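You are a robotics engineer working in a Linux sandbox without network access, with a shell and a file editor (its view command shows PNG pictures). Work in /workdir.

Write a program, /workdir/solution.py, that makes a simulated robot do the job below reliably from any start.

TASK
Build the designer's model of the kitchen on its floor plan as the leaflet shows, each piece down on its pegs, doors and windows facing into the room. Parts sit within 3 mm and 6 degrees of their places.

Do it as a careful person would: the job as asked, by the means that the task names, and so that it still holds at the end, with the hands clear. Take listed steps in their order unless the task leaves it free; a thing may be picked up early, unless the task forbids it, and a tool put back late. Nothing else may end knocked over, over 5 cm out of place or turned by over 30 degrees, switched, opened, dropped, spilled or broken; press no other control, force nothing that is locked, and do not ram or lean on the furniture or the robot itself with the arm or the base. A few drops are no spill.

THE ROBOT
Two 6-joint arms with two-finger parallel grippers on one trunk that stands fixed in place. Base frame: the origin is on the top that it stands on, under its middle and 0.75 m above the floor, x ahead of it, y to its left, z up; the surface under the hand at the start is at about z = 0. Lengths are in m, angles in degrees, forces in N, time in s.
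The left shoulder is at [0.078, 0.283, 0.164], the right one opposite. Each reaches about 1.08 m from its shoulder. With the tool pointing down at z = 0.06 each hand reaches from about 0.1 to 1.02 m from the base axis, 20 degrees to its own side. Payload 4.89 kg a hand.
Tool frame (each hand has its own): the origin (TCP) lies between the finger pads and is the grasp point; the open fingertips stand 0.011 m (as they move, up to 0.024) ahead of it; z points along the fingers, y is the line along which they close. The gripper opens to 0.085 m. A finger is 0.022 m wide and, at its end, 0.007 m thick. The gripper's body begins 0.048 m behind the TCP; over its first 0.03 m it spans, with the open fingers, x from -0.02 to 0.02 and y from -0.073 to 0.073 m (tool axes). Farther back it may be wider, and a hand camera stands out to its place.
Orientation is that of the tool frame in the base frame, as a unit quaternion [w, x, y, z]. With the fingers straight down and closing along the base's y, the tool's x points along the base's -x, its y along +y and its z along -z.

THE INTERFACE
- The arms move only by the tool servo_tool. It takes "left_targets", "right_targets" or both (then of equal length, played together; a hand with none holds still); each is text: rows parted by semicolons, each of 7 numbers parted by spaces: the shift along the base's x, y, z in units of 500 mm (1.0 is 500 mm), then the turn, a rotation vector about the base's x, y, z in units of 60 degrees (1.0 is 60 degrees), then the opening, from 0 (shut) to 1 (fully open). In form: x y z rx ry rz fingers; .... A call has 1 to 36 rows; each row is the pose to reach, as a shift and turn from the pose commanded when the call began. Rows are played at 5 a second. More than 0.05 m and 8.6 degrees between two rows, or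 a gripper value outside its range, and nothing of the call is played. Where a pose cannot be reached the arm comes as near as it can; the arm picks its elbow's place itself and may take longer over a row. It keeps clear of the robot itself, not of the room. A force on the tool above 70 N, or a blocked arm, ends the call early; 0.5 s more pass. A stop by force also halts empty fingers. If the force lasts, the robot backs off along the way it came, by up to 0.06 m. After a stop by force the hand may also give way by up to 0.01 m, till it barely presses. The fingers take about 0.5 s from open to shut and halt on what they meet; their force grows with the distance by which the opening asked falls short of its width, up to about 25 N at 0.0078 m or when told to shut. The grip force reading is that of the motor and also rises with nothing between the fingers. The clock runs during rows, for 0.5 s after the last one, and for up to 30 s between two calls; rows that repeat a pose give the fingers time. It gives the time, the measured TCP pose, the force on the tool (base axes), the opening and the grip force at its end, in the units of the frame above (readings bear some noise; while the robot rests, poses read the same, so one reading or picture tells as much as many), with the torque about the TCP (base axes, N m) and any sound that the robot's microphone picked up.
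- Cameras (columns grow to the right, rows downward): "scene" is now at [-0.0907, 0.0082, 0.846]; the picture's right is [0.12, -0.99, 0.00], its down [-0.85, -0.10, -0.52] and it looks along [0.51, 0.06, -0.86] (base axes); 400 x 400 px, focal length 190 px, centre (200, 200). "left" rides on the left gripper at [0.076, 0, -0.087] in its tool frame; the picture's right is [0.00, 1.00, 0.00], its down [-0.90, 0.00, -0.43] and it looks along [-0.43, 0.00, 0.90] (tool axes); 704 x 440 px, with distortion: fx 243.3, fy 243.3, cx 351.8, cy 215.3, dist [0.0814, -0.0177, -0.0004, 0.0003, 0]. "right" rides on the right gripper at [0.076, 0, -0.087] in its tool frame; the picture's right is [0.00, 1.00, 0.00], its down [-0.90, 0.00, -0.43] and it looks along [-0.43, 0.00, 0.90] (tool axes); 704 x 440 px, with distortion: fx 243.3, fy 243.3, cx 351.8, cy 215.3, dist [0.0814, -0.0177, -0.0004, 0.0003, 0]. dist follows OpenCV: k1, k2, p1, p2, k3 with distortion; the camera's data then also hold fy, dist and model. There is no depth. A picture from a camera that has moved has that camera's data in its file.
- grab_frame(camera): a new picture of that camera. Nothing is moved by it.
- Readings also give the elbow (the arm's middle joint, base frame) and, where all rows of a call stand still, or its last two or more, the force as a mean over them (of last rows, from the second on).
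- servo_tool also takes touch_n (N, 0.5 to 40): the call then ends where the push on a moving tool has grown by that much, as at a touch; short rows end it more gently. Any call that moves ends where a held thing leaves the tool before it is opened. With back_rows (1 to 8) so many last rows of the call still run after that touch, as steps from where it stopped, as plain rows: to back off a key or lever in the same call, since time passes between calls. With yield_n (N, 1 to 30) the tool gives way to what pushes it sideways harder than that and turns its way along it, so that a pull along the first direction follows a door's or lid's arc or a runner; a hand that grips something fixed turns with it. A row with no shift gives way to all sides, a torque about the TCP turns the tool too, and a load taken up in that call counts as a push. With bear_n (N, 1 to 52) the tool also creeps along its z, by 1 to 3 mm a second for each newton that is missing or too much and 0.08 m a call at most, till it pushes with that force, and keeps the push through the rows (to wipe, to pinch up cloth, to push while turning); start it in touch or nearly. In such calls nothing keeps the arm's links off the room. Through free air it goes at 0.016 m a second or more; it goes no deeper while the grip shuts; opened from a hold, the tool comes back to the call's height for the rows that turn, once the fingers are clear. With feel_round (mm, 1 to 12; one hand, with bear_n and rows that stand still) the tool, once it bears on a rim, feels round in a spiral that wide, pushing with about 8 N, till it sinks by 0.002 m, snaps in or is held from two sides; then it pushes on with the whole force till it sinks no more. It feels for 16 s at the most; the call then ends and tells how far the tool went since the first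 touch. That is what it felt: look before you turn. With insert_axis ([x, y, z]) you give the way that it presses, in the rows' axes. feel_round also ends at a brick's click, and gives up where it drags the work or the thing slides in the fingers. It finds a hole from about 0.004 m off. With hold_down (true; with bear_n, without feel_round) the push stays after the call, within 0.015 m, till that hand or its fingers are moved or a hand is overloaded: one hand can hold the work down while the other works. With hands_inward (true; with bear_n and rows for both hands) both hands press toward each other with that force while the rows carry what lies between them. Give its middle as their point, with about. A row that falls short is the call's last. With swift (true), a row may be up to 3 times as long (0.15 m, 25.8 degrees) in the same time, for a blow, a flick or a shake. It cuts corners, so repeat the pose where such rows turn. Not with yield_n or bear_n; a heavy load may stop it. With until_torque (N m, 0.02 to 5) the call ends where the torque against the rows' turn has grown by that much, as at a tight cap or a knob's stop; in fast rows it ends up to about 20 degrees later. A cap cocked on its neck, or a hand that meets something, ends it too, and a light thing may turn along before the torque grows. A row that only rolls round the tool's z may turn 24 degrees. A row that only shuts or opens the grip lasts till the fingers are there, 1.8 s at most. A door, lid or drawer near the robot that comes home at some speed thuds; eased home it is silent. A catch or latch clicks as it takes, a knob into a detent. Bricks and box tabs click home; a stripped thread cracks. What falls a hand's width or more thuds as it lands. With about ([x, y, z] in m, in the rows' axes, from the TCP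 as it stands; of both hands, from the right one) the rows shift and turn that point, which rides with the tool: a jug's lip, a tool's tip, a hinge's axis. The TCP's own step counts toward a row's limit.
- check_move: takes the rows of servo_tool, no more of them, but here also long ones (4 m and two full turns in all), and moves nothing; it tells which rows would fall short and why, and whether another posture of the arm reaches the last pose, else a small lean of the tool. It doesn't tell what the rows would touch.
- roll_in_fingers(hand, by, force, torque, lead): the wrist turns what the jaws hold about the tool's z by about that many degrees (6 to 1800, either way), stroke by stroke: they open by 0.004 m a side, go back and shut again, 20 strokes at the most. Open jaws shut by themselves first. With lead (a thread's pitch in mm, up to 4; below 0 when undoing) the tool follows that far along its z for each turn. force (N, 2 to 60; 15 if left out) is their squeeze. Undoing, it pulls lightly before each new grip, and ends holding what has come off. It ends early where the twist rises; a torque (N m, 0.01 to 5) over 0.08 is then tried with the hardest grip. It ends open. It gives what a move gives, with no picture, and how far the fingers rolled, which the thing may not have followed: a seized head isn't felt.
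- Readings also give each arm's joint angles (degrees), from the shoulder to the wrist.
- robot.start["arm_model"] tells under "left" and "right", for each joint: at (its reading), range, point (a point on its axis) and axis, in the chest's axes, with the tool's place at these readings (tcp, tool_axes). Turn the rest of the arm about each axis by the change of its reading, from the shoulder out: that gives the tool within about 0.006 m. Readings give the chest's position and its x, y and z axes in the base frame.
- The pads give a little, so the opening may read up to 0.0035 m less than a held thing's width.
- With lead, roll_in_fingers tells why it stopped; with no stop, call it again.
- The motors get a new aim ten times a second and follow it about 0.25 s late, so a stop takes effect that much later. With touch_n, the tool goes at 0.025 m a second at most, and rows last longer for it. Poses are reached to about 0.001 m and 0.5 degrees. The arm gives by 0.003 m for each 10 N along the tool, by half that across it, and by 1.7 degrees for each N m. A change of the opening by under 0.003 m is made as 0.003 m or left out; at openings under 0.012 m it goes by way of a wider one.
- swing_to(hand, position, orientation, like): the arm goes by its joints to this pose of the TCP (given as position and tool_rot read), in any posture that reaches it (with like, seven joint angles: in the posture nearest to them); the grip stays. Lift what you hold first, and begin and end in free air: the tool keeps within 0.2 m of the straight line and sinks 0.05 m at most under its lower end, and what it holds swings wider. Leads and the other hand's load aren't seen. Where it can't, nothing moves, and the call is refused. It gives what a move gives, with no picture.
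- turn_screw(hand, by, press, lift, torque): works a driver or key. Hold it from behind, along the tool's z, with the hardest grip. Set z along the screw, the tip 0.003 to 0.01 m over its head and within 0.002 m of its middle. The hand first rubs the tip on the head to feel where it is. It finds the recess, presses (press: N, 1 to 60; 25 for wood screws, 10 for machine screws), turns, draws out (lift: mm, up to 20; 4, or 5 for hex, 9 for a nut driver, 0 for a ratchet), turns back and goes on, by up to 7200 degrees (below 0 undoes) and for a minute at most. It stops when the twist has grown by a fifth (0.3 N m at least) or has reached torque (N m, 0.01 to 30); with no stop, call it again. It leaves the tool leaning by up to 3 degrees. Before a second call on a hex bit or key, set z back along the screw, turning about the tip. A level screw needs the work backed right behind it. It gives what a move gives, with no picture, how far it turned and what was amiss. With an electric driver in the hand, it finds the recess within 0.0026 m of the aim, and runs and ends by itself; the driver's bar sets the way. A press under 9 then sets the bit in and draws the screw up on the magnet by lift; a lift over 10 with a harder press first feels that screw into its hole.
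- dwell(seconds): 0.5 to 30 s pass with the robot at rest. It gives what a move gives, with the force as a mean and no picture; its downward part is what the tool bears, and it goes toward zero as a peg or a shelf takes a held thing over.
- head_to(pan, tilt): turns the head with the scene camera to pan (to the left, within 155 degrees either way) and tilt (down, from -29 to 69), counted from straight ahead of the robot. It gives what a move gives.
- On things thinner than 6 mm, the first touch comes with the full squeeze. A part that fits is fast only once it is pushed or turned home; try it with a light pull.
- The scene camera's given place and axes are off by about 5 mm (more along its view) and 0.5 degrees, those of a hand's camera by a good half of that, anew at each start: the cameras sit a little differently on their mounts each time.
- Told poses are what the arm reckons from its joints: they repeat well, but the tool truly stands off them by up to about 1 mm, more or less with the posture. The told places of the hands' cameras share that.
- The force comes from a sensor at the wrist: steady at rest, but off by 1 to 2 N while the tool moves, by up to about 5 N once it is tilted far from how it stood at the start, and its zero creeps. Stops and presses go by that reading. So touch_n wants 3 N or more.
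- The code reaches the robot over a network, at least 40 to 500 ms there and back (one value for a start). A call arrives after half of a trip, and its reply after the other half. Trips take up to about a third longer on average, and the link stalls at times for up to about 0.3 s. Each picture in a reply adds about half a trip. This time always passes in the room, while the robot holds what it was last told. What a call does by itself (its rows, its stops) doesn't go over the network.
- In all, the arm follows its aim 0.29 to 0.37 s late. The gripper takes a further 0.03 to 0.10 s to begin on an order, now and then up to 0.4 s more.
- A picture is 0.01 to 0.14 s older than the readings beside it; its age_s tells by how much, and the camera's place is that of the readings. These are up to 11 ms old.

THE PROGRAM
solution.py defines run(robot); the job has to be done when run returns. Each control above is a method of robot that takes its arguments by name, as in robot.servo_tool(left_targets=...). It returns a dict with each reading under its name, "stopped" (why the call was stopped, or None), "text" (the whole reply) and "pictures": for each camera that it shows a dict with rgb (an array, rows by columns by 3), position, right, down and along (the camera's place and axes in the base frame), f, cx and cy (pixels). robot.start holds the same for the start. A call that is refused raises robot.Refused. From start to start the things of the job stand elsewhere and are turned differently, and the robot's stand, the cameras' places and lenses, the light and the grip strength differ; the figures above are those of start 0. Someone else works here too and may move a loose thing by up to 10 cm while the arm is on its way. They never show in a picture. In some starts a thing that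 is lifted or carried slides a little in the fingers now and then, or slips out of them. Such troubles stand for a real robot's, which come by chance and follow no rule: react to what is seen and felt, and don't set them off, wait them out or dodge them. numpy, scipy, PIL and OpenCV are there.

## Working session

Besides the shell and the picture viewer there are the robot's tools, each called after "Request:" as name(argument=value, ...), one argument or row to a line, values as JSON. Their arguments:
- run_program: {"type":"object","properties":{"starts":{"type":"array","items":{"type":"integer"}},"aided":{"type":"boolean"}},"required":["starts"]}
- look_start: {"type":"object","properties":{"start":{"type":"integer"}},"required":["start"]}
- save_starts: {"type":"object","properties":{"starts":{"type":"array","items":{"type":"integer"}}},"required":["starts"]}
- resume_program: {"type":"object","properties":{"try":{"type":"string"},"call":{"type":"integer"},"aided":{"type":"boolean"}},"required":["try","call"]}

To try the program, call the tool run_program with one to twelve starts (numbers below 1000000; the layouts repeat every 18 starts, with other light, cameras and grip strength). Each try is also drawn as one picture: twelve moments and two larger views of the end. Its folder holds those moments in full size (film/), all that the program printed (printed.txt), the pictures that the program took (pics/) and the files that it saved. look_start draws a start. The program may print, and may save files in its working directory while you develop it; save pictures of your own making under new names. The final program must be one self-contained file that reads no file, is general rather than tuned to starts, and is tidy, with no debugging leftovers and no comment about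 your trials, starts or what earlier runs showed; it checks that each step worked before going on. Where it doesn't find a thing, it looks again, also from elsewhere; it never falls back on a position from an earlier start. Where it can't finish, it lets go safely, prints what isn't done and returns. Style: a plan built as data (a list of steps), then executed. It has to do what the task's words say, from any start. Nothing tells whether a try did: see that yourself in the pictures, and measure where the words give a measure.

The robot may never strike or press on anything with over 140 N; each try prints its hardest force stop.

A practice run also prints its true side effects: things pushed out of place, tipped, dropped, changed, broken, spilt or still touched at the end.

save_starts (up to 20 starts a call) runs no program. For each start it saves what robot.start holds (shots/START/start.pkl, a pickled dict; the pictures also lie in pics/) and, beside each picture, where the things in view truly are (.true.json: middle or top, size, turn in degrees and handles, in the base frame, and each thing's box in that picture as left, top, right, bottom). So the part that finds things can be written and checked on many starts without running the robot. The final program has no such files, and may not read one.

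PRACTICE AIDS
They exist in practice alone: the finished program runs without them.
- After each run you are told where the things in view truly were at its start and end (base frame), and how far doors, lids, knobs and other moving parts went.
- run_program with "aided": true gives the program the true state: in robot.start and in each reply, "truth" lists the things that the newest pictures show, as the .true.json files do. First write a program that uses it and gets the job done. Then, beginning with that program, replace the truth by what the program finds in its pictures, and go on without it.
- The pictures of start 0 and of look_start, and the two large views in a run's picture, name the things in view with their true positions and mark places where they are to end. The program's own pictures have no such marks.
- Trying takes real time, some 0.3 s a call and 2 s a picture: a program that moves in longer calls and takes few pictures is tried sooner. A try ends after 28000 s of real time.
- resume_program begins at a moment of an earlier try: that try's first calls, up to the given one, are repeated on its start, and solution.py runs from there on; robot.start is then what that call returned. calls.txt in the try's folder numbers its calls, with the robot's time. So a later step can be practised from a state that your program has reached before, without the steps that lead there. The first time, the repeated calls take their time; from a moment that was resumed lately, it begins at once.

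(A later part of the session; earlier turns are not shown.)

```bash
cd /workdir; cat dev/m_base.py dev/m_site.py
```

```text
import collections
import contextlib
import functools
import heapq
import itertools
from dataclasses import dataclass, field, replace

import cv2
import numpy as np
from scipy import ndimage
from scipy.spatial.transform import Rotation

# ----------------------------------------------------------------------------
# Geometry.  A pose is a 4 x 4 matrix; lengths are in m and angles in degrees.
# ----------------------------------------------------------------------------

MM = 0.001
X, Y, Z = np.eye(3)


def turn(rotvec):
    return Rotation.from_rotvec(np.radians(rotvec)).as_matrix()


def rotvec_of(matrix):
    return np.degrees(Rotation.from_matrix(matrix[:3, :3]).as_rotvec())


def pose(position=(0, 0, 0), axes=np.eye(3)):
    result = np.eye(4)
    result[:3, :3], result[:3, 3] = axes, position
    return result


def flat_pose(x, y, z, yaw):
    return pose((x, y, z), turn(yaw * Z))


def inv(frame):
    return pose(-frame[:3, :3].T @ frame[:3, 3], frame[:3, :3].T)


def apply(frame, points):
    return np.asarray(points) @ frame[:3, :3].T + frame[:3, 3]


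def shifted(frame, shift):
    return pose(frame[:3, 3] + shift, frame[:3, :3])


def yaw_of(frame):
    return np.degrees(np.arctan2(frame[1, 0], frame[0, 0]))


def wrap(angle):
    return (angle + 180) % 360 - 180


def unit(vectors):
    return vectors / np.maximum(np.linalg.norm(vectors, axis=-1, keepdims=True), 1e-12)


def cross(a, b):
    return np.array([a[1] * b[2] - a[2] * b[1], a[2] * b[0] - a[0] * b[2], a[0] * b[1] - a[1] * b[0]])


def spaced(start, end, step):
    """Points from start to end, at most a step apart."""
    way = np.subtract(end, start)
    count = max(int(np.ceil(np.sqrt(way @ way) / step)), 1)
    return start + np.arange(count + 1)[:, None] / count * way


# ----------------------------------------------------------------------------
# What stands on the table
# ----------------------------------------------------------------------------

PLATE = Boxes.spanning((*PLATE_SPAN, 0, PLATE_TOP))
PLATE_PEGS = Boxes.spanning((*PLATE_SPAN, PLATE_TOP, PLATE_TOP + PEG))
TABLE_SPAN, TABLE_EDGE = (-0.2, 0.8, -0.66, 0.66), -0.1
MOST_VIEWS, TALL = 50, 60


@functools.lru_cache(maxsize=None)
def model_outline(built):
    """The plate, the footprints that are still bare, and the pieces of the steps that are done."""
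    bare = [step.footprint for step in PLAN if step.at[2] == PLATE_TOP and step not in built]
    plate = plate_outline(bare)
    plate.solid = PLATE
    return sum((step.kind.outline.at(step.pose) for step in built), plate)


class Site:
    def __init__(self, floor, leaflet, views):
        self.floor, self.leaflet, self.views = floor, LEAFLET_SOLID.at(leaflet), views
        self.built, self.loose, self.bare_racks = (), [], Boxes()
        self.doubtful = []       # weak finds, which may be worth a closer look
        self.phantoms = []       # finds that a closer look proved false
        self.lost = []           # pieces that have gone from where they were
        self.alarms = []         # the kinds that seemed to have moved, and from where
        self.suspects = set()    # the built steps whose pieces may have left their places
        self.floor_lost = self.searched = False

    @property
    def model(self):
        return model_outline(self.built)

    def sights(self, but=None):
        """What may hide something from a camera."""
        return self.leaflet + self.model.solid.at(self.floor) + solid_of(p for p in self.loose if p is not but)

    def things(self, but=None):
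        """What an arm has to keep clear of."""
        racks = sum((piece.rack for piece in self.loose), self.bare_racks)
        return self.sights(but) + racks + PLATE_PEGS.at(self.floor) + HEAD_POST

    def missing(self):
        """The kinds of the pieces that are neither built nor known to lie somewhere."""
        kinds = [step.kind for step in PLAN if step not in self.built]
        for piece in self.loose:
            kinds.remove(piece.kind)
        return kinds

    def wanted(self, needed):
        """The missing kinds that can't wait: the needed one, those that were lost, and those tall enough to be run into."""
        return [kind for kind in self.missing()
                if kind is needed or kind.size[2] > TALL or any(piece.kind is kind for piece in self.lost)]

    def on_plate(self, point):
        return PLATE.at(self.floor).distances(point * [1, 1, 0]).min() < 10 * MM

    def may_be(self, piece):
        """Whether a find is a new one, and stands where there is room for it."""
        model = sum((step.kind.blocks.at(step.pose) for step in self.built), PLATE).at(self.floor)
        return (piece.middle[0] > TABLE_EDGE and piece.fits_among(self.loose)
                and not piece.overlaps(self.leaflet + model + HEAD_POST)
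                and not any(false.kind is piece.kind and np.linalg.norm(false.middle - piece.middle) < 12 * MM
                            for false in self.phantoms))

    def candidates(self, kind, grid, lying):
        """Where the views suggest a piece of a kind: as it is laid out or, with lying, in any other way."""
        rests = [(RACK_TOP * kind.racked, np.eye(3))]
        if lying:
            rests += itertools.product((0, (PLATE_TOP + 2) * MM), (np.eye(3), turn(90 * X), turn(90 * Y)))
        former = [piece for piece in self.lost if piece.kind is kind]
        fallen, found = any(piece.tumbled for piece in former), []
        for index, (level, attitude) in enumerate(rests):
            pieces = [Piece(kind, frame, level=index == 0, tumbled=fallen or index > 0)
                      for frame in guesses(kind, self.views, grid, level, attitude)]
            pieces = [p for p in pieces if self.may_be(p) and (level > RACK_TOP) == self.on_plate(p.middle)]
            found += pieces[:5 if lying else 14]
        for piece in former:
            if np.linalg.norm(piece.middle[:2] - grid.mean((0, 1))) < 0.05:
                found += filter(self.may_be, self.perches(piece))
        return with_variants(found)

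    def perches(self, piece):
        """How a piece may have come to rest right under its last pose: flat, or tilted by a peg."""
        kind, things = piece.kind, self.things() + BOUNDS
        tilts = np.degrees(np.arctan(PEG * MM / kind.half[[1, 0]]))[:, None] * [X, Y]
        for tilt, x, y in itertools.product((0 * X, *tilts, *-tilts), (0, -7 * MM, 7 * MM), (0, -7 * MM, 7 * MM)):
            frame = nudged(piece.pose @ pose(kind.middle), np.r_[x, y, 0, tilt]) @ pose(-kind.middle)
            drops = np.arange(-2 * MM, kind.solid.at(frame).corners()[..., 2].min() + 2 * MM, 4 * MM)
            rests = (Piece(kind, shifted(frame, -drop * Z), level=False, tumbled=piece.tumbled) for drop in drops)
            yield from itertools.islice((rest for rest in rests if rest.solid.gap(things) < 2 * MM), 2)

    def detect(self, span, lying):
        """Look through the views for the missing pieces in a span of the table."""
        grid, wanted = grid_over(*span), self.missing()
        candidates = [piece for kind in dict.fromkeys(wanted) for piece in self.candidates(kind, grid, lying)]
        chosen, self.doubtful = choose_pieces(candidates, wanted, self.views, self.sights(), self.may_be)
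        for piece in chosen:
            piece.sure = piece.share > SURE_SHARE
        self.loose += chosen

    def refit(self, piece, views):
        """Give a piece that pose near its own which some views bear out best."""
        self.loose.remove(piece)
        kind, others = piece.kind, self.sights()
        grid = grid_over(*span_round(piece.middle, kind.half.max() + 0.06))
        places = guesses(kind, views, grid, max(piece.middle[2] - abs(piece.up @ kind.half), 0), piece.attitude, 6)
        rivals = with_variants(replace(piece, pose=place, faced=False) for place in [piece.pose, *places])
        for find in [piece, *rivals]:
            fit_loose(find, views, others)
            find.share *= self.may_be(find)
        best = max(rivals, key=lambda rival: rival.share * (np.linalg.norm(rival.middle - piece.middle) < 0.05))
        if best.share > piece.share + 0.02:
            vars(piece).update(vars(best))
        self.loose.append(piece)

    def next_unsure(self):
        """The tallest find that wants a closer look, else the best weak one of a missing kind; or None."""
        unsure = [piece for piece in self.loose if not piece.sure]
        if unsure:
            return max(unsure, key=lambda piece: piece.middle[2])
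        for piece in self.doubtful:
            if piece.share > FAINT_SHARE and piece.kind in self.missing() and self.may_be(piece):
                self.loose.append(piece)
                return piece
        return None

    def headroom(self):
        """The height over which a hand can meet no piece whose place is still unknown."""
        kinds = self.missing() + [piece.kind for piece in self.loose if not piece.sure]
        return max((kind.size[2] * MM + 0.035 for kind in kinds), default=0.0)

    def take(self, piece):
        self.loose = [other for other in self.loose if other is not piece]
        self.bare_racks += piece.rack
        for view in self.views:
            view.free &= view.uncovered([piece.solid])

    def lose(self, piece):
        """Give up what was known of a piece's place, and the views that still show it there."""
        self.views = []
        self.take(piece)
        self.lost.append(piece)

    def doubt(self, piece):
        """Keep a piece's place only as a guess, which fresh views have to bear out."""
        self.lose(piece)
        self.loose.append(piece)
        piece.sure = False

    def note(self, view):
        """Keep a view, and let it confirm and sharpen the poses of the loose pieces near it."""
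        def near(piece, reach):
            return piece.sure and np.linalg.norm(piece.middle - view.eye) < reach and nearest_views([view], piece.middle, 1)

        excused = [kind for kind, eye in self.alarms if np.linalg.norm(eye - view.eye) < 0.02]
        moved = [piece for piece in self.loose
                 if piece.kind not in excused and near(piece, 0.34) and has_moved(piece, view, self.sights(piece))]
        for piece in moved:
            self.alarms.append((piece.kind, view.eye))
            self.doubt(piece)
        self.views = self.views[1 - MOST_VIEWS:] + [view]
        if moved:
            raise Trouble(f"the {moved[0].kind.name} isn't where it was")
        for piece in self.loose:
            if near(piece, 0.27):
                fit_loose(piece, self.views, self.sights(piece))

    def fit_model(self, views, floor, cargo=Boxes()):
        others = cargo.grown(2 * MM) + self.leaflet + solid_of(self.loose)
        return fit_pose(self.model, views, floor, (3 * MM, 3 * MM, MM, 0.2, 0.2, 1), (6, 4, 2.5, 1.5, 1.5), others)

    def register(self, view, cargo, follow):
        """Move a view's camera to where the model says that it is; with follow, move the model first.

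        Returns the move, and suspects the built pieces whose edges don't show.
        """
        fit = self.fit_model([view], self.floor, cargo)
        self.floor_lost = fit.share < 0.5
        if self.floor_lost:
            raise Trouble("the floor plan isn't where it was")
        end = len(self.model.points)
        for step in reversed(self.built):
            start = end - len(step.kind.outline.points)
            hits, end = fit.hits[(start <= fit.index) & (fit.index < end)], start
            if len(hits) >= 40 and hits.mean() < 0.25:
                self.suspects.add(step)
        if follow:
            self.floor = flat_pose(*fit.pose[:2, 3], 0, yaw_of(fit.pose))
        move = self.floor @ inv(fit.pose)
        view.camera = move @ view.camera
        return move

    def find_floor(self, views):
        """Find the plate again, near where it was."""
        size = np.ptp(np.reshape(PLATE_SPAN, (2, 2)), axis=1)
        places = spot_tops(views, grid_over(*span_round(self.floor[:3, 3], 0.34)), PLATE_TOP * MM, *size, 6)
        places = [place @ flat_pose(0, 0, 0, 180 * (place[:3, 0] @ self.floor[:3, 0] < 0)) for place in places]
        fit = max((self.fit_model(views, place) for place in [self.floor, *places]), key=lambda fit: fit.share)
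        self.floor, self.floor_lost = flat_pose(*fit.pose[:2, 3], 0, yaw_of(fit.pose)), fit.share < 0.5

    def blind_spots(self, arms):
        """Bare places round the plate, those that the views show least first."""
        spots = np.array([(x, y + self.floor[1, 3], 0.015) for x in np.arange(-0.03, 0.71, 0.04) for y in np.arange(-0.52, 0.53, 0.04)])
        spots = spots[np.min([np.linalg.norm(spots[:, :2] - arm.shoulder[:2], axis=1) for arm in arms], axis=0) > 0.12]
        spots = spots[self.things().distances(spots * [1, 1, 0]).min(0) > 0.015]
        seen = sum((view.shows(view.project(spots)) * ~self.sights().hide(view.eye, spots)
                    / ((spots - view.eye) ** 2).sum(1) for view in self.views), np.zeros(len(spots)))
        return spots[np.argsort(seen)]

    def resting_places(self, piece, attitude):
        """Poses for a piece in an attitude, on bare places near it that leave room for the fingers."""
        half = np.abs(attitude @ piece.kind.half)
        spots = np.array([(x, y, 0) for x in np.arange(0.275, 0.7, 0.025) for y in np.arange(-0.5, 0.51, 0.025)])
        things = self.things(piece)
        room = things.distances(spots + 10 * MM * Z).min(0) - np.hypot(*half[:2])
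        awkward = np.linalg.norm(spots - piece.middle, axis=1) + 5 * np.maximum(0.045 - room, 0)
        resting = pose(half[2] * Z, attitude) @ pose(-piece.kind.middle)
        places = [flat_pose(*spot, yaw) @ resting for spot in spots[np.argsort(awkward)[:24:4]] for yaw in range(0, 360, 30)]
        return [place for place in places if piece.kind.solid.at(place).gap(things) > 0.012]
```

```bash
cd /workdir; cat dev/m_arm.py dev/m_plan.py dev/m_move.py
```

```text
# ----------------------------------------------------------------------------
# An arm: its moves and its camera
# ----------------------------------------------------------------------------

ROW_SHIFT, ROW_TURN, MOST_ROWS, ROWS_A_SECOND = 0.045, 8.0, 36, 5
TOUCH = 5.0
PARKS = ((0.44, 0.42, 0.32), (0.46, 0.3, 0.38), (0.34, 0.64, 0.3), (0.44, 0.2, 0.43))


class Trouble(Exception):
    """A step went wrong in a way that a fresh look may mend."""


class Arm:
    def __init__(self, robot, side):
        self.robot, self.side, self.reading = robot, side, robot.start
        self.shoulder = np.add(robot.start["chest position"], robot.start["arm_model"][side]["point"][0])
        self.inward = -np.sign(self.shoulder[1])
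        self.aim, self.opening = self.tool, FULL_OPENING
        self.mount = np.zeros(6)
        self.parks = [tool_pose((x, -self.inward * y, z), 0) for x, y, z in PARKS]
        self.other = self.load = None
        self.barred = []         # the poses that it has failed to get to

    @property
    def tool(self):
        w, x, y, z = self.reading[f"{self.side}_tool_rot"]
        return pose(self.reading[f"{self.side}_position"], Rotation.from_quat([x, y, z, w]).as_matrix())

    @property
    def width(self):
        return self.reading[f"{self.side}_width"]

    @property
    def force(self):
        return np.array(self.reading[f"{self.side}_contact_force"])

    @property
    def cargo(self):
        """The solid of what the hand holds, in the tool's frame."""
        return self.load.piece.kind.solid.at(self.load.hold) if self.load else Boxes()

    @property
    def dropped(self):
        """Whether the fingers have lost their load."""
        return self.load is not None and self.width < self.load.transfer.grip.width / 2

    def posture(self, tool):
        return Posture(self.shoulder, tool)

    def body(self, tool=None):
        """The hand and the links at a tool pose, or as they stand now."""
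        tool = self.tool if tool is None else tool
        return hand_at(tool, self.width), self.posture(tool).links

    def yaw_and_lean(self, tool):
        """A tool pose as tool_pose takes it, with the yaw counted as the wrist winds."""
        axis = np.cross(-Z, tool[:3, 2])
        lean = unit(axis) * np.degrees(np.arctan2(np.linalg.norm(axis), -tool[2, 2]))
        posture = self.posture(tool)
        about = posture.heading + posture.twist
        return about + wrap(yaw_of(turn(-lean) @ tool[:3, :3] @ DOWN) - about), lean

    def between(self, start, end, shift, angle, eased=False):
        """The poses from start to end in steps of at most that shift and angle."""
        (yaw, lean), (end_yaw, end_lean) = self.yaw_and_lean(start), self.yaw_and_lean(end)
        way = end[:3, 3] - start[:3, 3]
        swing = abs(end_yaw - yaw) + np.linalg.norm(end_lean - lean)
        count = int(np.ceil(max(np.linalg.norm(way) / shift, swing / angle, 1)))
        paces = np.r_[0.35, 0.7, np.ones(max(count - 2, 0)), 0.7, 0.35] if eased and count > 1 else np.ones(count)
        return [tool_pose(start[:3, 3] + part * way, yaw + part * (end_yaw - yaw), lean + part * (end_lean - lean))
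                for part in np.cumsum(paces) / paces.sum()]

    def targets(self, poses):
        rows = [np.r_[(row[:3, 3] - self.aim[:3, 3]) / 0.5, rotvec_of(row @ inv(self.aim)) / 60,
                      self.opening / FULL_OPENING] for row in poses]
        return {f"{self.side}_targets": "; ".join(" ".join(f"{value:.6f}" for value in row) for row in rows)}

    def falls_short(self, end):
        """Whether the robot says that it can't go straight to a pose."""
        poses = self.between(self.aim, end, ROW_SHIFT / 2, ROW_TURN)
        return "fall short" in self.robot.check_move(**self.targets(poses))["text"]

    def play(self, poses, **options):
        """Play poses as rows; returns why the robot stopped short, or None."""
        while poses:
            turns = [np.linalg.norm(rotvec_of(b @ inv(a))) for a, b in zip([self.aim] + poses, poses)]
            count = min(MOST_ROWS, np.searchsorted(np.cumsum(turns), 170))
            self.reading = self.robot.servo_tool(**self.targets(poses[:count]), **options)
            self.aim, poses = self.tool if self.reading["stopped"] else poses[count - 1], poses[count:]
            if self.dropped:
                raise Trouble(f"the {self.load.piece.kind.name} has left the fingers")
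            if self.reading["stopped"]:
                return self.reading["stopped"]
        return None

    def move(self, end, pace=1.0, **options):
        """Go straight to a pose through free air.

        The rows count from the commanded pose, which is never told: aim follows it, and is drawn
        toward the readings so that their steady offset drops out but not their scatter.
        """
        for _ in range(2):
            poses = self.between(self.aim, end, pace * ROW_SHIFT, pace * ROW_TURN, eased=True)
            stopped = self.play(poses + [end], **options)
            if stopped:
                raise Trouble(f"the {self.side} arm was {stopped}")
            miss = inv(end) @ self.tool
            if np.linalg.norm(miss[:3, 3]) < 2 * MM and np.linalg.norm(rotvec_of(miss)) < 1:
                self.aim = nudged(end, 0.35 * np.r_[miss[:3, 3], rotvec_of(miss)])
                return
            self.aim = self.tool
            if np.linalg.norm(self.force) > 2 * TOUCH:
                break
        raise Trouble(f"the {self.side} arm fell short")

    def creep(self, end, speed):
        """Go straight to a pose at a speed in m/s, and stop at a touch."""
        self.move(end, speed / ROWS_A_SECOND / ROW_SHIFT, touch_n=TOUCH)

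    def line_up(self, end, pace):
        """Go over a pose without changing height."""
        self.move(shifted(end, (self.aim[2, 3] - end[2, 3]) * Z), pace)

    def set_opening(self, opening):
        self.opening = np.clip(opening, 0, FULL_OPENING)
        self.play([self.aim] * 2)

    def look(self):
        picture = self.robot.grab_frame(camera=self.side)["pictures"][self.side]
        hand, links = self.body()
        return View(picture, self.mount, [hand[:-2].grown(MM), links, *self.other.body()])


# ----------------------------------------------------------------------------
# Room to move in: clear poses, ways and places to look from
# ----------------------------------------------------------------------------

# The table, and the walls and chairs round it.
BOUNDS = Boxes.spanning((-1000, 1500, -1000, 1000, -100, 0), (-1000, 1500, -1000, -750, 0, 1500),
                        (-1000, 1500, 750, 1000, 0, 1500), (1000, 1500, -1000, 1000, 0, 1500),
                        (-1000, -160, -210, 360, 0, 210))
TRAVEL_GAP, TIGHT_GAP, LINK_GAP, SELF_GAP, SPARE_GAP = np.array([14, 1, 4, 3, 10]) * MM
SAFE_HEIGHT, HIGHEST, MOST_TIP = 0.21, 0.46, 13
FINGER_SWEEP = Boxes.spanning((-11, 11, -25, 25, -30, 25), (-11, 11, -42, 42, -30, 20))
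SIGHTS = unit(np.array([(-0.33, 0, 1), (-0.12, 0.55, 1), (-0.12, -0.55, 1), (0.05, 0, 1)]))


class Room:
    """What one arm has to keep clear of, with a load (in the tool's frame) and its fingers at a width.

    An empty hand keeps so far from things that its fingers may open and shut.
    """

    def __init__(self, arm, things, other_tool, load, width, self_gap=SELF_GAP):
        self.arm, self.things, self.load = arm, things + BOUNDS, load
        self.swaying = load.at(pose(axes=turn(MOST_TIP * Y))) + load.at(pose(axes=turn(-MOST_TIP * Y)))
        self.own_hand = hand_at(pose(), width)
        self.hand = self.own_hand if load else FINGER_SWEEP + hand_at(pose(), FULL_OPENING)
        self.other_hand, self.other_links = arm.other.body(other_tool)
        self.self_gap, self.slack = self_gap, 0.01

    def own_gaps(self, tool, posture):
        """The gaps between the robot's own parts."""
        moving, inner, hand = posture.moving, posture.foot + posture.upper, self.own_hand.at(tool)
        for first, second in ((inner, posture.outer), (posture.foot, posture.fore), (inner + self.other_links, hand),
                              (moving, self.other_links), (moving, self.other_hand),
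                              (hand + self.load.at(tool), self.other_hand.grown(TRAVEL_GAP))):
            yield first.gap(second)

    def allow(self, tool, own):
        """Let the arm stay as stretched and as near to things as it is at a pose; with own, also to the robot itself."""
        posture = self.arm.posture(tool)
        self.slack = min(self.slack, posture.slack - MM)
        gaps = (self.things.distances(posture.moving.middles) - posture.moving.radii).min(1, keepdims=True)
        self.things = self.things.grown(np.minimum(gaps - LINK_GAP - 0.5 * MM, 0))
        if own:
            self.self_gap = min(self.self_gap, min(self.own_gaps(tool, posture)) - MM)

    def reaches(self, tool, spare=0.0):
        """Whether the arm reaches a pose without its links coming near anything, itself included."""
        posture = self.arm.posture(tool)
        if posture.slack <= self.slack or abs(posture.twist) >= 170:
            return False
        links = posture.foot + posture.upper + self.other_links
        links.radii = np.minimum(links.radii, BASE_RADIUS)
        return (posture.moving.gap(self.things) > LINK_GAP + spare
                and all(gap > self.self_gap + spare for gap in self.own_gaps(tool, posture))
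                and links.gap(self.load.at(tool)) > TIGHT_GAP)

    def clear(self, tool, gap=TRAVEL_GAP, load_gap=None):
        """Whether the arm reaches a pose and its hand and load leave a gap to everything there.

        Without a gap of its own, the load keeps that of the hand even if it tips in the fingers.
        """
        load, load_gap = (self.swaying, gap) if load_gap is None else (self.load, load_gap)
        return (self.hand.at(tool).gap(self.things, gap) >= gap
                and load.at(tool).gap(self.things, abs(load_gap)) >= load_gap and self.reaches(tool))

    def passable(self, start, end, gap=TRAVEL_GAP, load_gap=None):
        poses = self.arm.between(start, end, 12 * MM, 5)
        if not all(self.clear(poses[k], gap, load_gap) for k in np.argsort(np.arange(len(poses)) % 5, kind="stable")):
            return False
        twists = [self.arm.posture(tool).twist for tool in [start] + poses]
        return np.abs(np.diff(twists)).max() < 30

    def above(self, tool):
        """The first pose straight above a pose at which the hand and its load are well clear of all things."""
        while tool[2, 3] < HIGHEST and (self.hand + self.swaying).at(tool).gap(self.things, TRAVEL_GAP) < TRAVEL_GAP:
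            tool = shifted(tool, 4 * MM * Z)
        return next(filter(self.reaches, (shifted(tool, rise * Z) for rise in np.arange(0, 0.07, 0.01))), tool)

    def plain_way(self, start, goal, lowest):
        """Straight to a goal, or up, across as low as is clear, and down; or None."""
        if min(start[2, 3], goal[2, 3]) >= lowest - MM and self.clear(start) and self.passable(start, goal):
            return [goal]
        for height in np.arange(max(start[2, 3], goal[2, 3], lowest), HIGHEST, 15 * MM):
            first, last = (shifted(end, (height - end[2, 3]) * Z) for end in (start, goal))
            if self.clear(first) and self.clear(last) and self.passable(first, last):
                upright = all(self.passable(*leg, TIGHT_GAP, -TIGHT_GAP) for leg in ((start, first), (goal, last)))
                return [first, last, goal] if upright else None
        return None

    def escape(self, start):
        """Small steps from a tight corner till the hand gets straight to the open space before the arm; or None."""
        start = self.above(start)
        if not self.reaches(start):
            return None
        yaw, lean = self.arm.yaw_and_lean(start)
        first, steps = np.r_[start[:3, 3], yaw, lean[:2]], np.array([0.025, 0.025, 0.025, 15, 10, 10])
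        hub = np.array([0.36, -0.27 * self.arm.inward, 0.33, np.clip(self.arm.posture(start).twist, -150, 150), 0, 0])
        queue, ways = [(0, (0,) * 6, ())], {(): [start]}
        for _ in range(1200):
            _, node, parent = heapq.heappop(queue)
            at = first + steps * node
            tool = tool_pose(at[:3], at[3], (*at[4:], 0))
            if node not in ways and self.passable(ways[parent][-1], tool):
                ways[node] = ways[parent] + [tool]
                if self.passable(tool, tool_pose(hub[:3], hub[3])):
                    return ways[node] + [tool_pose(hub[:3], hub[3])]
                for move in (*np.eye(6, dtype=int), *-np.eye(6, dtype=int)):
                    left = np.linalg.norm(((at - hub) / steps + move) * [1, 1, 1, 0.4, 0.4, 0.4])
                    heapq.heappush(queue, (left, tuple(node + move), node))
            if not queue:
                break
        return None

    def way(self, start, goal, lowest=0.0):
        """The corners of a clear way to a goal, or None."""
        if not self.reaches(goal) or any(np.allclose(goal, barred, atol=0.02) for barred in self.arm.barred):
            return None
        corners = self.plain_way(start, goal, lowest)
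        if corners is None:
            out, back = self.escape(start), self.escape(goal)
            if not (out and back and self.passable(out[-1], back[-1])):
                return None
            rest, corners = out[1:] + back[::-1], out[:1]
            while rest:
                skip = next((k for k in range(len(rest) - 1, 0, -1) if self.passable(corners[-1], rest[k])), 0)
                corners, rest = corners + [rest[skip]], rest[skip + 1:]
            corners.append(goal)
        return [corner for corner, before in zip(corners, [start] + corners) if not np.allclose(corner, before, atol=0.2 * MM)]

    def vantages(self, points, normals, blockers, distances, earlier, headroom=0.0, squareness=1):
        """Clear tool poses, with the hand above a height, for a picture of points that face along normals.

        The best comes first; slanting looks, the more so with squareness, and places near the eyes of
        earlier pictures count for less.
        """
        target, start, options = points.mean(0), self.arm.aim, []
        start_yaw, _ = self.arm.yaw_and_lean(start)
        for distance, height, bearing in itertools.product(distances, (35, 48, 62, 78), range(0, 360, 20)):
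            eye = target + distance * turn(bearing * Z) @ turn(-height * Y) @ X
            rays = points - eye
            facing = np.maximum(-(unit(rays) * normals).sum(1), 0)
            worth = facing ** squareness / (rays ** 2).sum(1) * ~blockers.hide(eye, points)
            for former in earlier:
                worth *= np.clip(np.linalg.norm(unit(eye - target) - unit(former - target)), 0.05, 1)
            for sight in SIGHTS if worth.any() else ():
                tool = tool_seeing(eye, target, sight)
                if self.arm.posture(tool).slack > self.slack:
                    x, y, z = (rays @ tool[:3, :3]).T
                    framed = (np.abs(y) < 1.2 * z) & (-0.75 * z < x) & (x < 0.27 * z)
                    yaw, lean = self.arm.yaw_and_lean(tool)
                    effort = abs(yaw - start_yaw) / 900 + np.linalg.norm(lean) / 200 + np.linalg.norm(tool[:3, 3] - start[:3, 3]) / 2
                    options.append((worth @ framed / (1 + effort), tool))
        return (tool for merit, tool in sorted(options, key=lambda option: -option[0])
                if merit > 0 and self.hand.at(tool).corners()[..., 2].min() > headroom
                and self.clear(tool, 20 * MM) and self.reaches(tool, SPARE_GAP))


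def tool_seeing(eye, target, sight):
    """The least leaning tool pose whose camera, at the eye, has the target along a line of the tool's frame."""
    wanted, level = unit(target - eye), DOWN @ sight
    yaw = np.degrees(np.arctan2(wanted[1], wanted[0]) - np.arctan2(level[1], level[0]))
    level = turn(yaw * Z) @ level
    tool = tool_pose((0, 0, 0), yaw, unit(np.cross(level, wanted)) * np.degrees(np.arccos(min(1, level @ wanted))))
    return shifted(tool, eye - tool[:3, :3] @ CAMERA_AT)


# ----------------------------------------------------------------------------
# Getting about with two arms
# ----------------------------------------------------------------------------

CARRY_PACE = 0.6


class Mover:
    def __init__(self, robot):
        self.robot, self.site = robot, None
        self.arms = right, left = Arm(robot, "right"), Arm(robot, "left")
        right.other, left.other = left, right

    def room(self, arm, other_tool=None, opening=None):
        """An arm's room, with the other arm at a pose and the fingers at an opening, or as they stand."""
        things = self.site.things() + arm.other.cargo.at(arm.other.tool if other_tool is None else other_tool)
        room = Room(arm, things, other_tool, arm.cargo, arm.width if arm.load else opening or arm.opening)
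        room.allow(arm.aim, other_tool is None)
        return room

    def way(self, arm, goal):
        """A low way for a load, or one above all pieces for an empty hand; or None."""
        return self.room(arm).way(arm.aim, goal, 0 if arm.load else SAFE_HEIGHT)

    def go(self, arm, goal):
        if np.allclose(arm.aim[:3, 3], goal[:3, 3], atol=MM) and np.allclose(arm.aim, goal, atol=0.01):
            return
        way = self.way(arm, goal)
        if way is None:
            raise Trouble(f"the {arm.side} arm finds no way")
        try:
            for corner in way:
                arm.move(corner, CARRY_PACE if arm.load else 1)
        except Trouble:
            arm.barred += [] if arm.load else [goal]
            raise

    def rise(self, arm):
        """Go straight up till the hand and its load are clear of all things."""
        end = self.room(arm).above(arm.aim)
        if end[2, 3] > arm.aim[2, 3]:
            arm.move(end, 0.2 if arm.load else 0.4)

    def waiting_pose(self, arm, park):
        """Where an arm can wait while the other one goes to a park: where it is, or at a park of its own; or None."""
        other = arm.other
        if np.allclose(other.aim, park, atol=0.01) or self.way(other, park) is not None:
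            return arm.aim
        return next((own for own in arm.parks if not arm.load and self.way(arm, own) is not None
                     and self.room(other, own).way(other.aim, park, SAFE_HEIGHT) is not None), None)

    def make_way(self, arm, park):
        """Send the other arm to a park; this one draws back first if it is in the way."""
        waiting = self.waiting_pose(arm, park)
        if waiting is None:
            raise Trouble(f"the {arm.other.side} arm can't make way")
        self.go(arm, waiting)
        self.go(arm.other, park)

    def gets_to(self, arm, goal, park, opening=None):
        """Whether the other arm can go to a park, and this one's empty hand then to a goal."""
        waiting = self.waiting_pose(arm, park)
        return waiting is not None and self.room(arm, park, opening).way(waiting, goal, SAFE_HEIGHT) is not None

    def parks(self, arm):
        """The parks that the other arm can go to."""
        return (park for park in arm.other.parks if self.waiting_pose(arm, park) is not None)

    def send_off(self, arm):
        """Send the other arm to the first park that it can go to."""
        for park in itertools.islice(self.parks(arm), 1):
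            self.make_way(arm, park)
```

```bash
cd /workdir; cat dev/m_hand.py
```

```text
# ----------------------------------------------------------------------------
# Taking pieces and putting them down
# ----------------------------------------------------------------------------

FIRST_LIFT, OVER_PEGS = 12 * MM, 8 * MM
# The heights over its place at which a load must meet less than one force, and by which it must meet the other.
FREE_HEIGHTS, BLOCKED = np.array([4.6, 3.6, 2.5]) * MM, 3.3
HOME_HEIGHTS, BORNE = np.array([-1.2, -2.4, -3.6]) * MM, 1.6
# Where the pushes aim beside the place, in mm; before each group the load is looked at anew from higher up.
NUDGES = (((0, 0), (0, 0), (1.1, 0), (-1.1, 0), (0, 1.1), (0, -1.1)),
          ((0, 0), (1.2, 1.2), (-1.2, -1.2), (1.2, -1.2), (-1.2, 1.2)),
          ((0, 0), (2.4, 0), (-2.4, 0), (0, 2.4), (0, -2.4)))


@dataclass(eq=False)
class Load:
    """A piece in a hand."""
    piece: Piece
    transfer: Transfer
    hold: np.ndarray         # the piece's pose in the tool's frame

    @property
    def across(self):
        """The axis of the piece along which the fingers close."""
        return np.eye(3)[np.abs(self.hold[1, :3]).argmax()]

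    def fit(self, views, tool, others):
        """Fit the piece as it was held, unless the views show it clearly better slid or tipped in the fingers."""
        grip, loose = self.transfer.grip, np.r_[1 - self.across, self.across] > 0
        change = pose(-grip.contact) @ grip.tool @ self.hold @ pose(grip.contact)

        def fit_from(slide, doubt, radii):
            slide = slide + loose * np.r_[change[:3, 3], rotvec_of(change)]
            start = nudged(tool @ inv(grip.tool) @ pose(grip.contact), slide) @ pose(-grip.contact)
            doubts = np.where(loose, doubt, np.repeat([0.7, 0.4], 3)) * np.repeat([MM, 1], 3)
            return fit_pose(self.piece.kind.outline, views, start, doubts, radii, others, grip.contact)

        best = fit_from(np.zeros(6), 1.5, (3, 2, 1.5, 1.5))
        slides = np.diag(np.repeat([5 * MM, 6], 3))[loose]
        swings = np.outer(range(-60, 61, 8), slides[-1] / 6)
        for good, starts in (0.87, (np.zeros(6), *slides, *-slides)), (0.6, (*swings, *2 * slides, *-2 * slides)):
            if best.even_share < good:
                slid = max((fit_from(start, 4, (7, 4, 2.5, 1.5, 1.5)) for start in starts), key=lambda fit: fit.merit)
                best = slid if slid.merit > best.merit + 0.16 / len(views) else best
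        return best

    def reverse(self):
        """Count the piece as held the other way round."""
        half_turn, grip = flat_pose(0, 0, 0, 180), self.transfer.grip
        self.transfer.grip = replace(grip, tool=half_turn @ grip.tool, contact=apply(half_turn, grip.contact))
        self.hold, self.piece.faced = self.hold @ half_turn, True


def is_seated(kind, frame, place):
    """Whether a piece at a pose has its holes down over the pegs of a place."""
    misses = apply(frame, kind.hole_points) - apply(place, kind.hole_points)
    return np.linalg.norm(misses[:, :2], axis=1).max() < 4 * MM and np.abs(misses[:, 2]).max() < 3.3 * MM


class Handler(Finder):
    def __init__(self, robot):
        super().__init__(robot)
        self.shunned = []        # the grips that have failed: the arm, the tool's pose and how far to keep from it
        self.restaged = []       # the pieces that have been moved to a better place

    def plan(self, piece, grips, goals, focus):
        """The best transfer of a piece to one of the goals for which the arms find their ways, or None."""
        things, shunned = self.site.things(piece), list(self.shunned)

        @functools.lru_cache(maxsize=None)
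        def may_park(arm, number):
            return self.waiting_pose(arm, arm.other.parks[number]) is not None

        for transfer in itertools.islice(transfers(piece, grips, goals, self.arms, may_park, things, focus, shunned), 12):
            arm, grip, tool = transfer.arm, transfer.grip, transfer.tool_at(piece)
            laden = Room(arm, things, transfer.park, piece.kind.solid.at(inv(grip.tool)), grip.width)
            laden.allow(shifted(tool, FIRST_LIFT * Z), True)
            hover = self.room(arm, transfer.park, transfer.opening).above(tool)
            if (self.gets_to(arm, hover, transfer.park, transfer.opening)
                    and laden.way(shifted(tool, FIRST_LIFT * Z), laden.above(transfer.goal @ grip.tool)) is not None):
                return transfer
            shunned.append((arm, tool, 0.02))
        return None

    def approach(self, piece, transfer):
        """Bring the open hand over a piece, and see on the way that it is still there."""
        arm, site = transfer.arm, self.site
        self.make_way(arm, transfer.park)
        arm.opening, room = transfer.opening, self.room(arm)
        hover = room.above(transfer.tool_at(piece))
        high = shifted(hover, (SAFE_HEIGHT - hover[2, 3]) * Z)
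        if high[2, 3] > hover[2, 3] + 0.03 and room.passable(hover, high):
            self.go(arm, high)
            site.note(arm.look())
            arm.move(self.room(arm).above(transfer.tool_at(piece)))
        else:
            self.go(arm, hover)
        site.note(arm.look())
        arm.line_up(transfer.tool_at(piece), 0.2)

    def pick(self, piece, transfer):
        self.approach(piece, transfer)
        arm, grip, site, tool = transfer.arm, transfer.grip, self.site, transfer.tool_at(piece)
        if not hand_fits(tool, (grip.width, transfer.opening), site.things(piece)) or arm.falls_short(tool):
            self.shunned.append((arm, tool, 7 * MM))
            raise Trouble(f"the fingers don't get to the {piece.kind.name}")
        try:
            arm.creep(tool, 0.025)
            arm.set_opening(0)
            if not -4.5 * MM < arm.width - grip.width < 2 * MM:
                site.phantoms += [replace(piece)] if arm.width < 2 * MM else []
                arm.set_opening(transfer.opening)
                raise Trouble(f"the grip on the {piece.kind.name} is amiss")
        except Trouble:
            self.shunned.append((arm, tool, 0.02))
            site.doubt(piece)
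            raise
        site.take(piece)
        arm.load = Load(piece, transfer, inv(grip.tool))
        arm.move(shifted(arm.aim, FIRST_LIFT * Z), 0.1)

    def station(self, arm, goal):
        """A tool pose that holds the load near its goal, yet well clear of all things."""
        room, tool = self.room(arm), goal @ inv(arm.load.hold)
        asides = sorted(itertools.product((0, -9 * MM, 9 * MM), repeat=2), key=np.linalg.norm)
        for rise, (x, y) in itertools.product(np.arange(16 * MM, 0.2, 4 * MM), asides):
            trial = shifted(tool, self.site.floor[:3, :3] @ (x, y, rise))
            if room.clear(trial, 4 * MM, 9 * MM):
                return trial
        raise Trouble(f"there is no room for the {arm.load.piece.kind.name}")

    def watch(self, arm, goal, earlier):
        """Bring the other hand's camera to where it sees the load, best broadside, away from the eyes of earlier looks.

        Returns whether it got there.
        """
        other, load, home = arm.other, arm.load, goal @ inv(arm.load.hold)
        rooms = [self.room(other, tool) for tool in (home, shifted(arm.aim, 0.04 * Z))]
        distances = np.array([0.13, 0.17, 0.22, 0.28]) + load.piece.kind.half.max() / 2
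        blockers = self.site.sights() + arm.body(home)[0]
        for normal, eyes in (load.across, earlier), (np.cross(load.across, Z), [*earlier, apply(home, CAMERA_AT)]):
            points, normals = face_points(load.piece.kind, shifted(goal, OVER_PEGS * Z), (normal, -normal))
            vantages = self.room(other).vantages(points, normals, blockers, distances, eyes, squareness=3)
            for tool in itertools.islice((tool for tool in vantages if all(room.clear(tool) for room in rooms)), 12):
                if self.way(other, tool) is not None:
                    self.go(other, tool)
                    earlier.append(apply(tool, CAMERA_AT))
                    return True
        return False

    def sight_load(self, arm, watched):
        """Where the load is beside the model, by its hand's camera and, if watched, by the other's."""
        load, kind, site, views = arm.load, arm.load.piece.kind, self.site, [arm.look()]
        tool = site.register(views[0], arm.cargo.at(arm.tool), True) @ arm.tool
        if watched:
            views.append(arm.other.look())
            site.register(views[-1], arm.cargo.at(arm.tool), False)
        fit = load.fit(views, tool, site.sights())
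        if fit.count and fit.share < 0.4:
            raise Trouble(f"the {kind.name} doesn't show in the hand")
        load.hold, shown = inv(tool) @ fit.pose, Piece(kind, fit.pose)
        if np.linalg.norm(rotvec_of(load.transfer.grip.tool @ load.hold)) > MOST_TIP:
            raise Trouble(f"the {kind.name} has tipped in the fingers")
        face_piece(shown, views, site.sights())
        if shown.faced and shown.pose[:3, 0] @ fit.pose[:3, 0] < 0:
            load.reverse()
            raise Trouble(f"the {kind.name} is held the wrong way round")
        return fit.pose

    def push(self, arm, home):
        """Push the load down, feeling the way; returns whether it went over the pegs and is borne below them."""
        free = arm.force[2]

        def force_at(height):
            end = shifted(home, height * Z)
            if arm.play(arm.between(arm.aim, end, MM, 1) + [end] * 2):
                raise Trouble(f"the {arm.side} arm was stopped over the pegs")
            return arm.force[2] - free

        return (all(force_at(height) < BLOCKED for height in FREE_HEIGHTS)
                and any(force_at(height) > BORNE for height in HOME_HEIGHTS))

    def seat(self, arm, step):
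        """Bring the load over its pegs and push it down on them."""
        site, kind, watched, eyes = self.site, step.kind, False, []
        place = step.pose @ flat_pose(0, 0, 0, 30 * round(yaw_of(inv(site.floor) @ arm.load.transfer.goal) / 30))

        def home(nudge=(0, 0)):
            seen = self.sight_load(arm, watched)
            if any(step.rests_on(suspect) for suspect in site.suspects):
                raise Trouble(f"what the {kind.name} goes on seems to have moved")
            return site.floor @ pose(np.r_[nudge, 0] * MM) @ place @ inv(seen) @ arm.tool

        for nudges in NUDGES:
            self.rise(arm)
            station = self.station(arm, site.floor @ place)
            self.go(arm, self.room(arm).above(station))
            watched = self.watch(arm, site.floor @ place, eyes) or watched
            if arm.aim[2, 3] > station[2, 3] + 0.02:
                self.sight_load(arm, watched)
                station = self.station(arm, site.floor @ place)
                arm.line_up(station, 0.2)
                arm.creep(station, 0.025)
            over = shifted(home(), OVER_PEGS * Z)
            arm.line_up(over, 0.1)
            if arm.play(arm.between(arm.aim, over, 3 * MM, 1) + [over], touch_n=TOUCH):
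                continue
            for nudge in nudges:
                end = home(nudge)
                arm.line_up(end, 0.05)
                if self.push(arm, end) and is_seated(kind, self.sight_load(arm, watched), site.floor @ place):
                    return
                arm.move(shifted(end, (OVER_PEGS + MM) * Z), 0.1)
        raise Trouble(f"the {kind.name} doesn't go on its pegs")

    def let_go(self, arm):
        load, arm.load = arm.load, None
        arm.set_opening(load.transfer.release)

    def glance_at_load(self, arm):
        arm.load.hold = inv(arm.tool) @ arm.load.fit([arm.look()], arm.tool, self.site.sights()).pose

    def set_down(self, arm, goal):
        """Put the load down on the bare table."""
        piece = arm.load.piece
        self.go(arm, self.station(arm, goal))
        self.glance_at_load(arm)
        tool = goal @ inv(arm.load.hold)
        arm.line_up(tool, 0.2)
        arm.play(arm.between(arm.aim, shifted(tool, -6 * MM * Z), 1.5 * MM, 1), touch_n=3)
        self.let_go(arm)
        piece.pose, piece.level, piece.faced = goal, True, piece.faced and not piece.tumbled
        self.site.doubt(piece)
        self.rise(arm)

    def put_aside(self, arm):
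        """Put the load down on a bare place, with the same side up."""
        load, site = arm.load, self.site
        self.rise(arm)
        held = Piece(load.piece.kind, arm.tool @ load.hold)
        widths, room = (arm.width, load.transfer.release), self.room(arm)
        for goal in site.resting_places(held, held.attitude):
            tool = shifted(goal @ inv(load.hold), 6 * MM * Z)
            if hand_fits(tool, widths, room.things) and room.reaches(tool, SPARE_GAP) and self.way(arm, room.above(tool)) is not None:
                return self.set_down(arm, goal)
        raise Trouble(f"there is no place to put the {held.kind.name}")

    def restage(self, piece):
        """Move a piece to a bare place and, if it lies, tip it toward upright; returns whether that could be done."""
        grips = grips_for(piece.kind, tuple(piece.up))
        if piece.up[2] > 0:
            options = [(np.eye(3), grips), (np.eye(3), corner_grips(piece.kind))]
        else:
            options = [(attitude, grips) for attitude in tips_toward_upright(piece)]
        for attitude, grips in options:
            goals = self.site.resting_places(piece, attitude)
            transfer = goals and self.plan(piece, grips, goals, goals[0][:3, 3])
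            if transfer:
                self.pick(piece, transfer)
                self.set_down(transfer.arm, transfer.goal)
                return True
        return False
```

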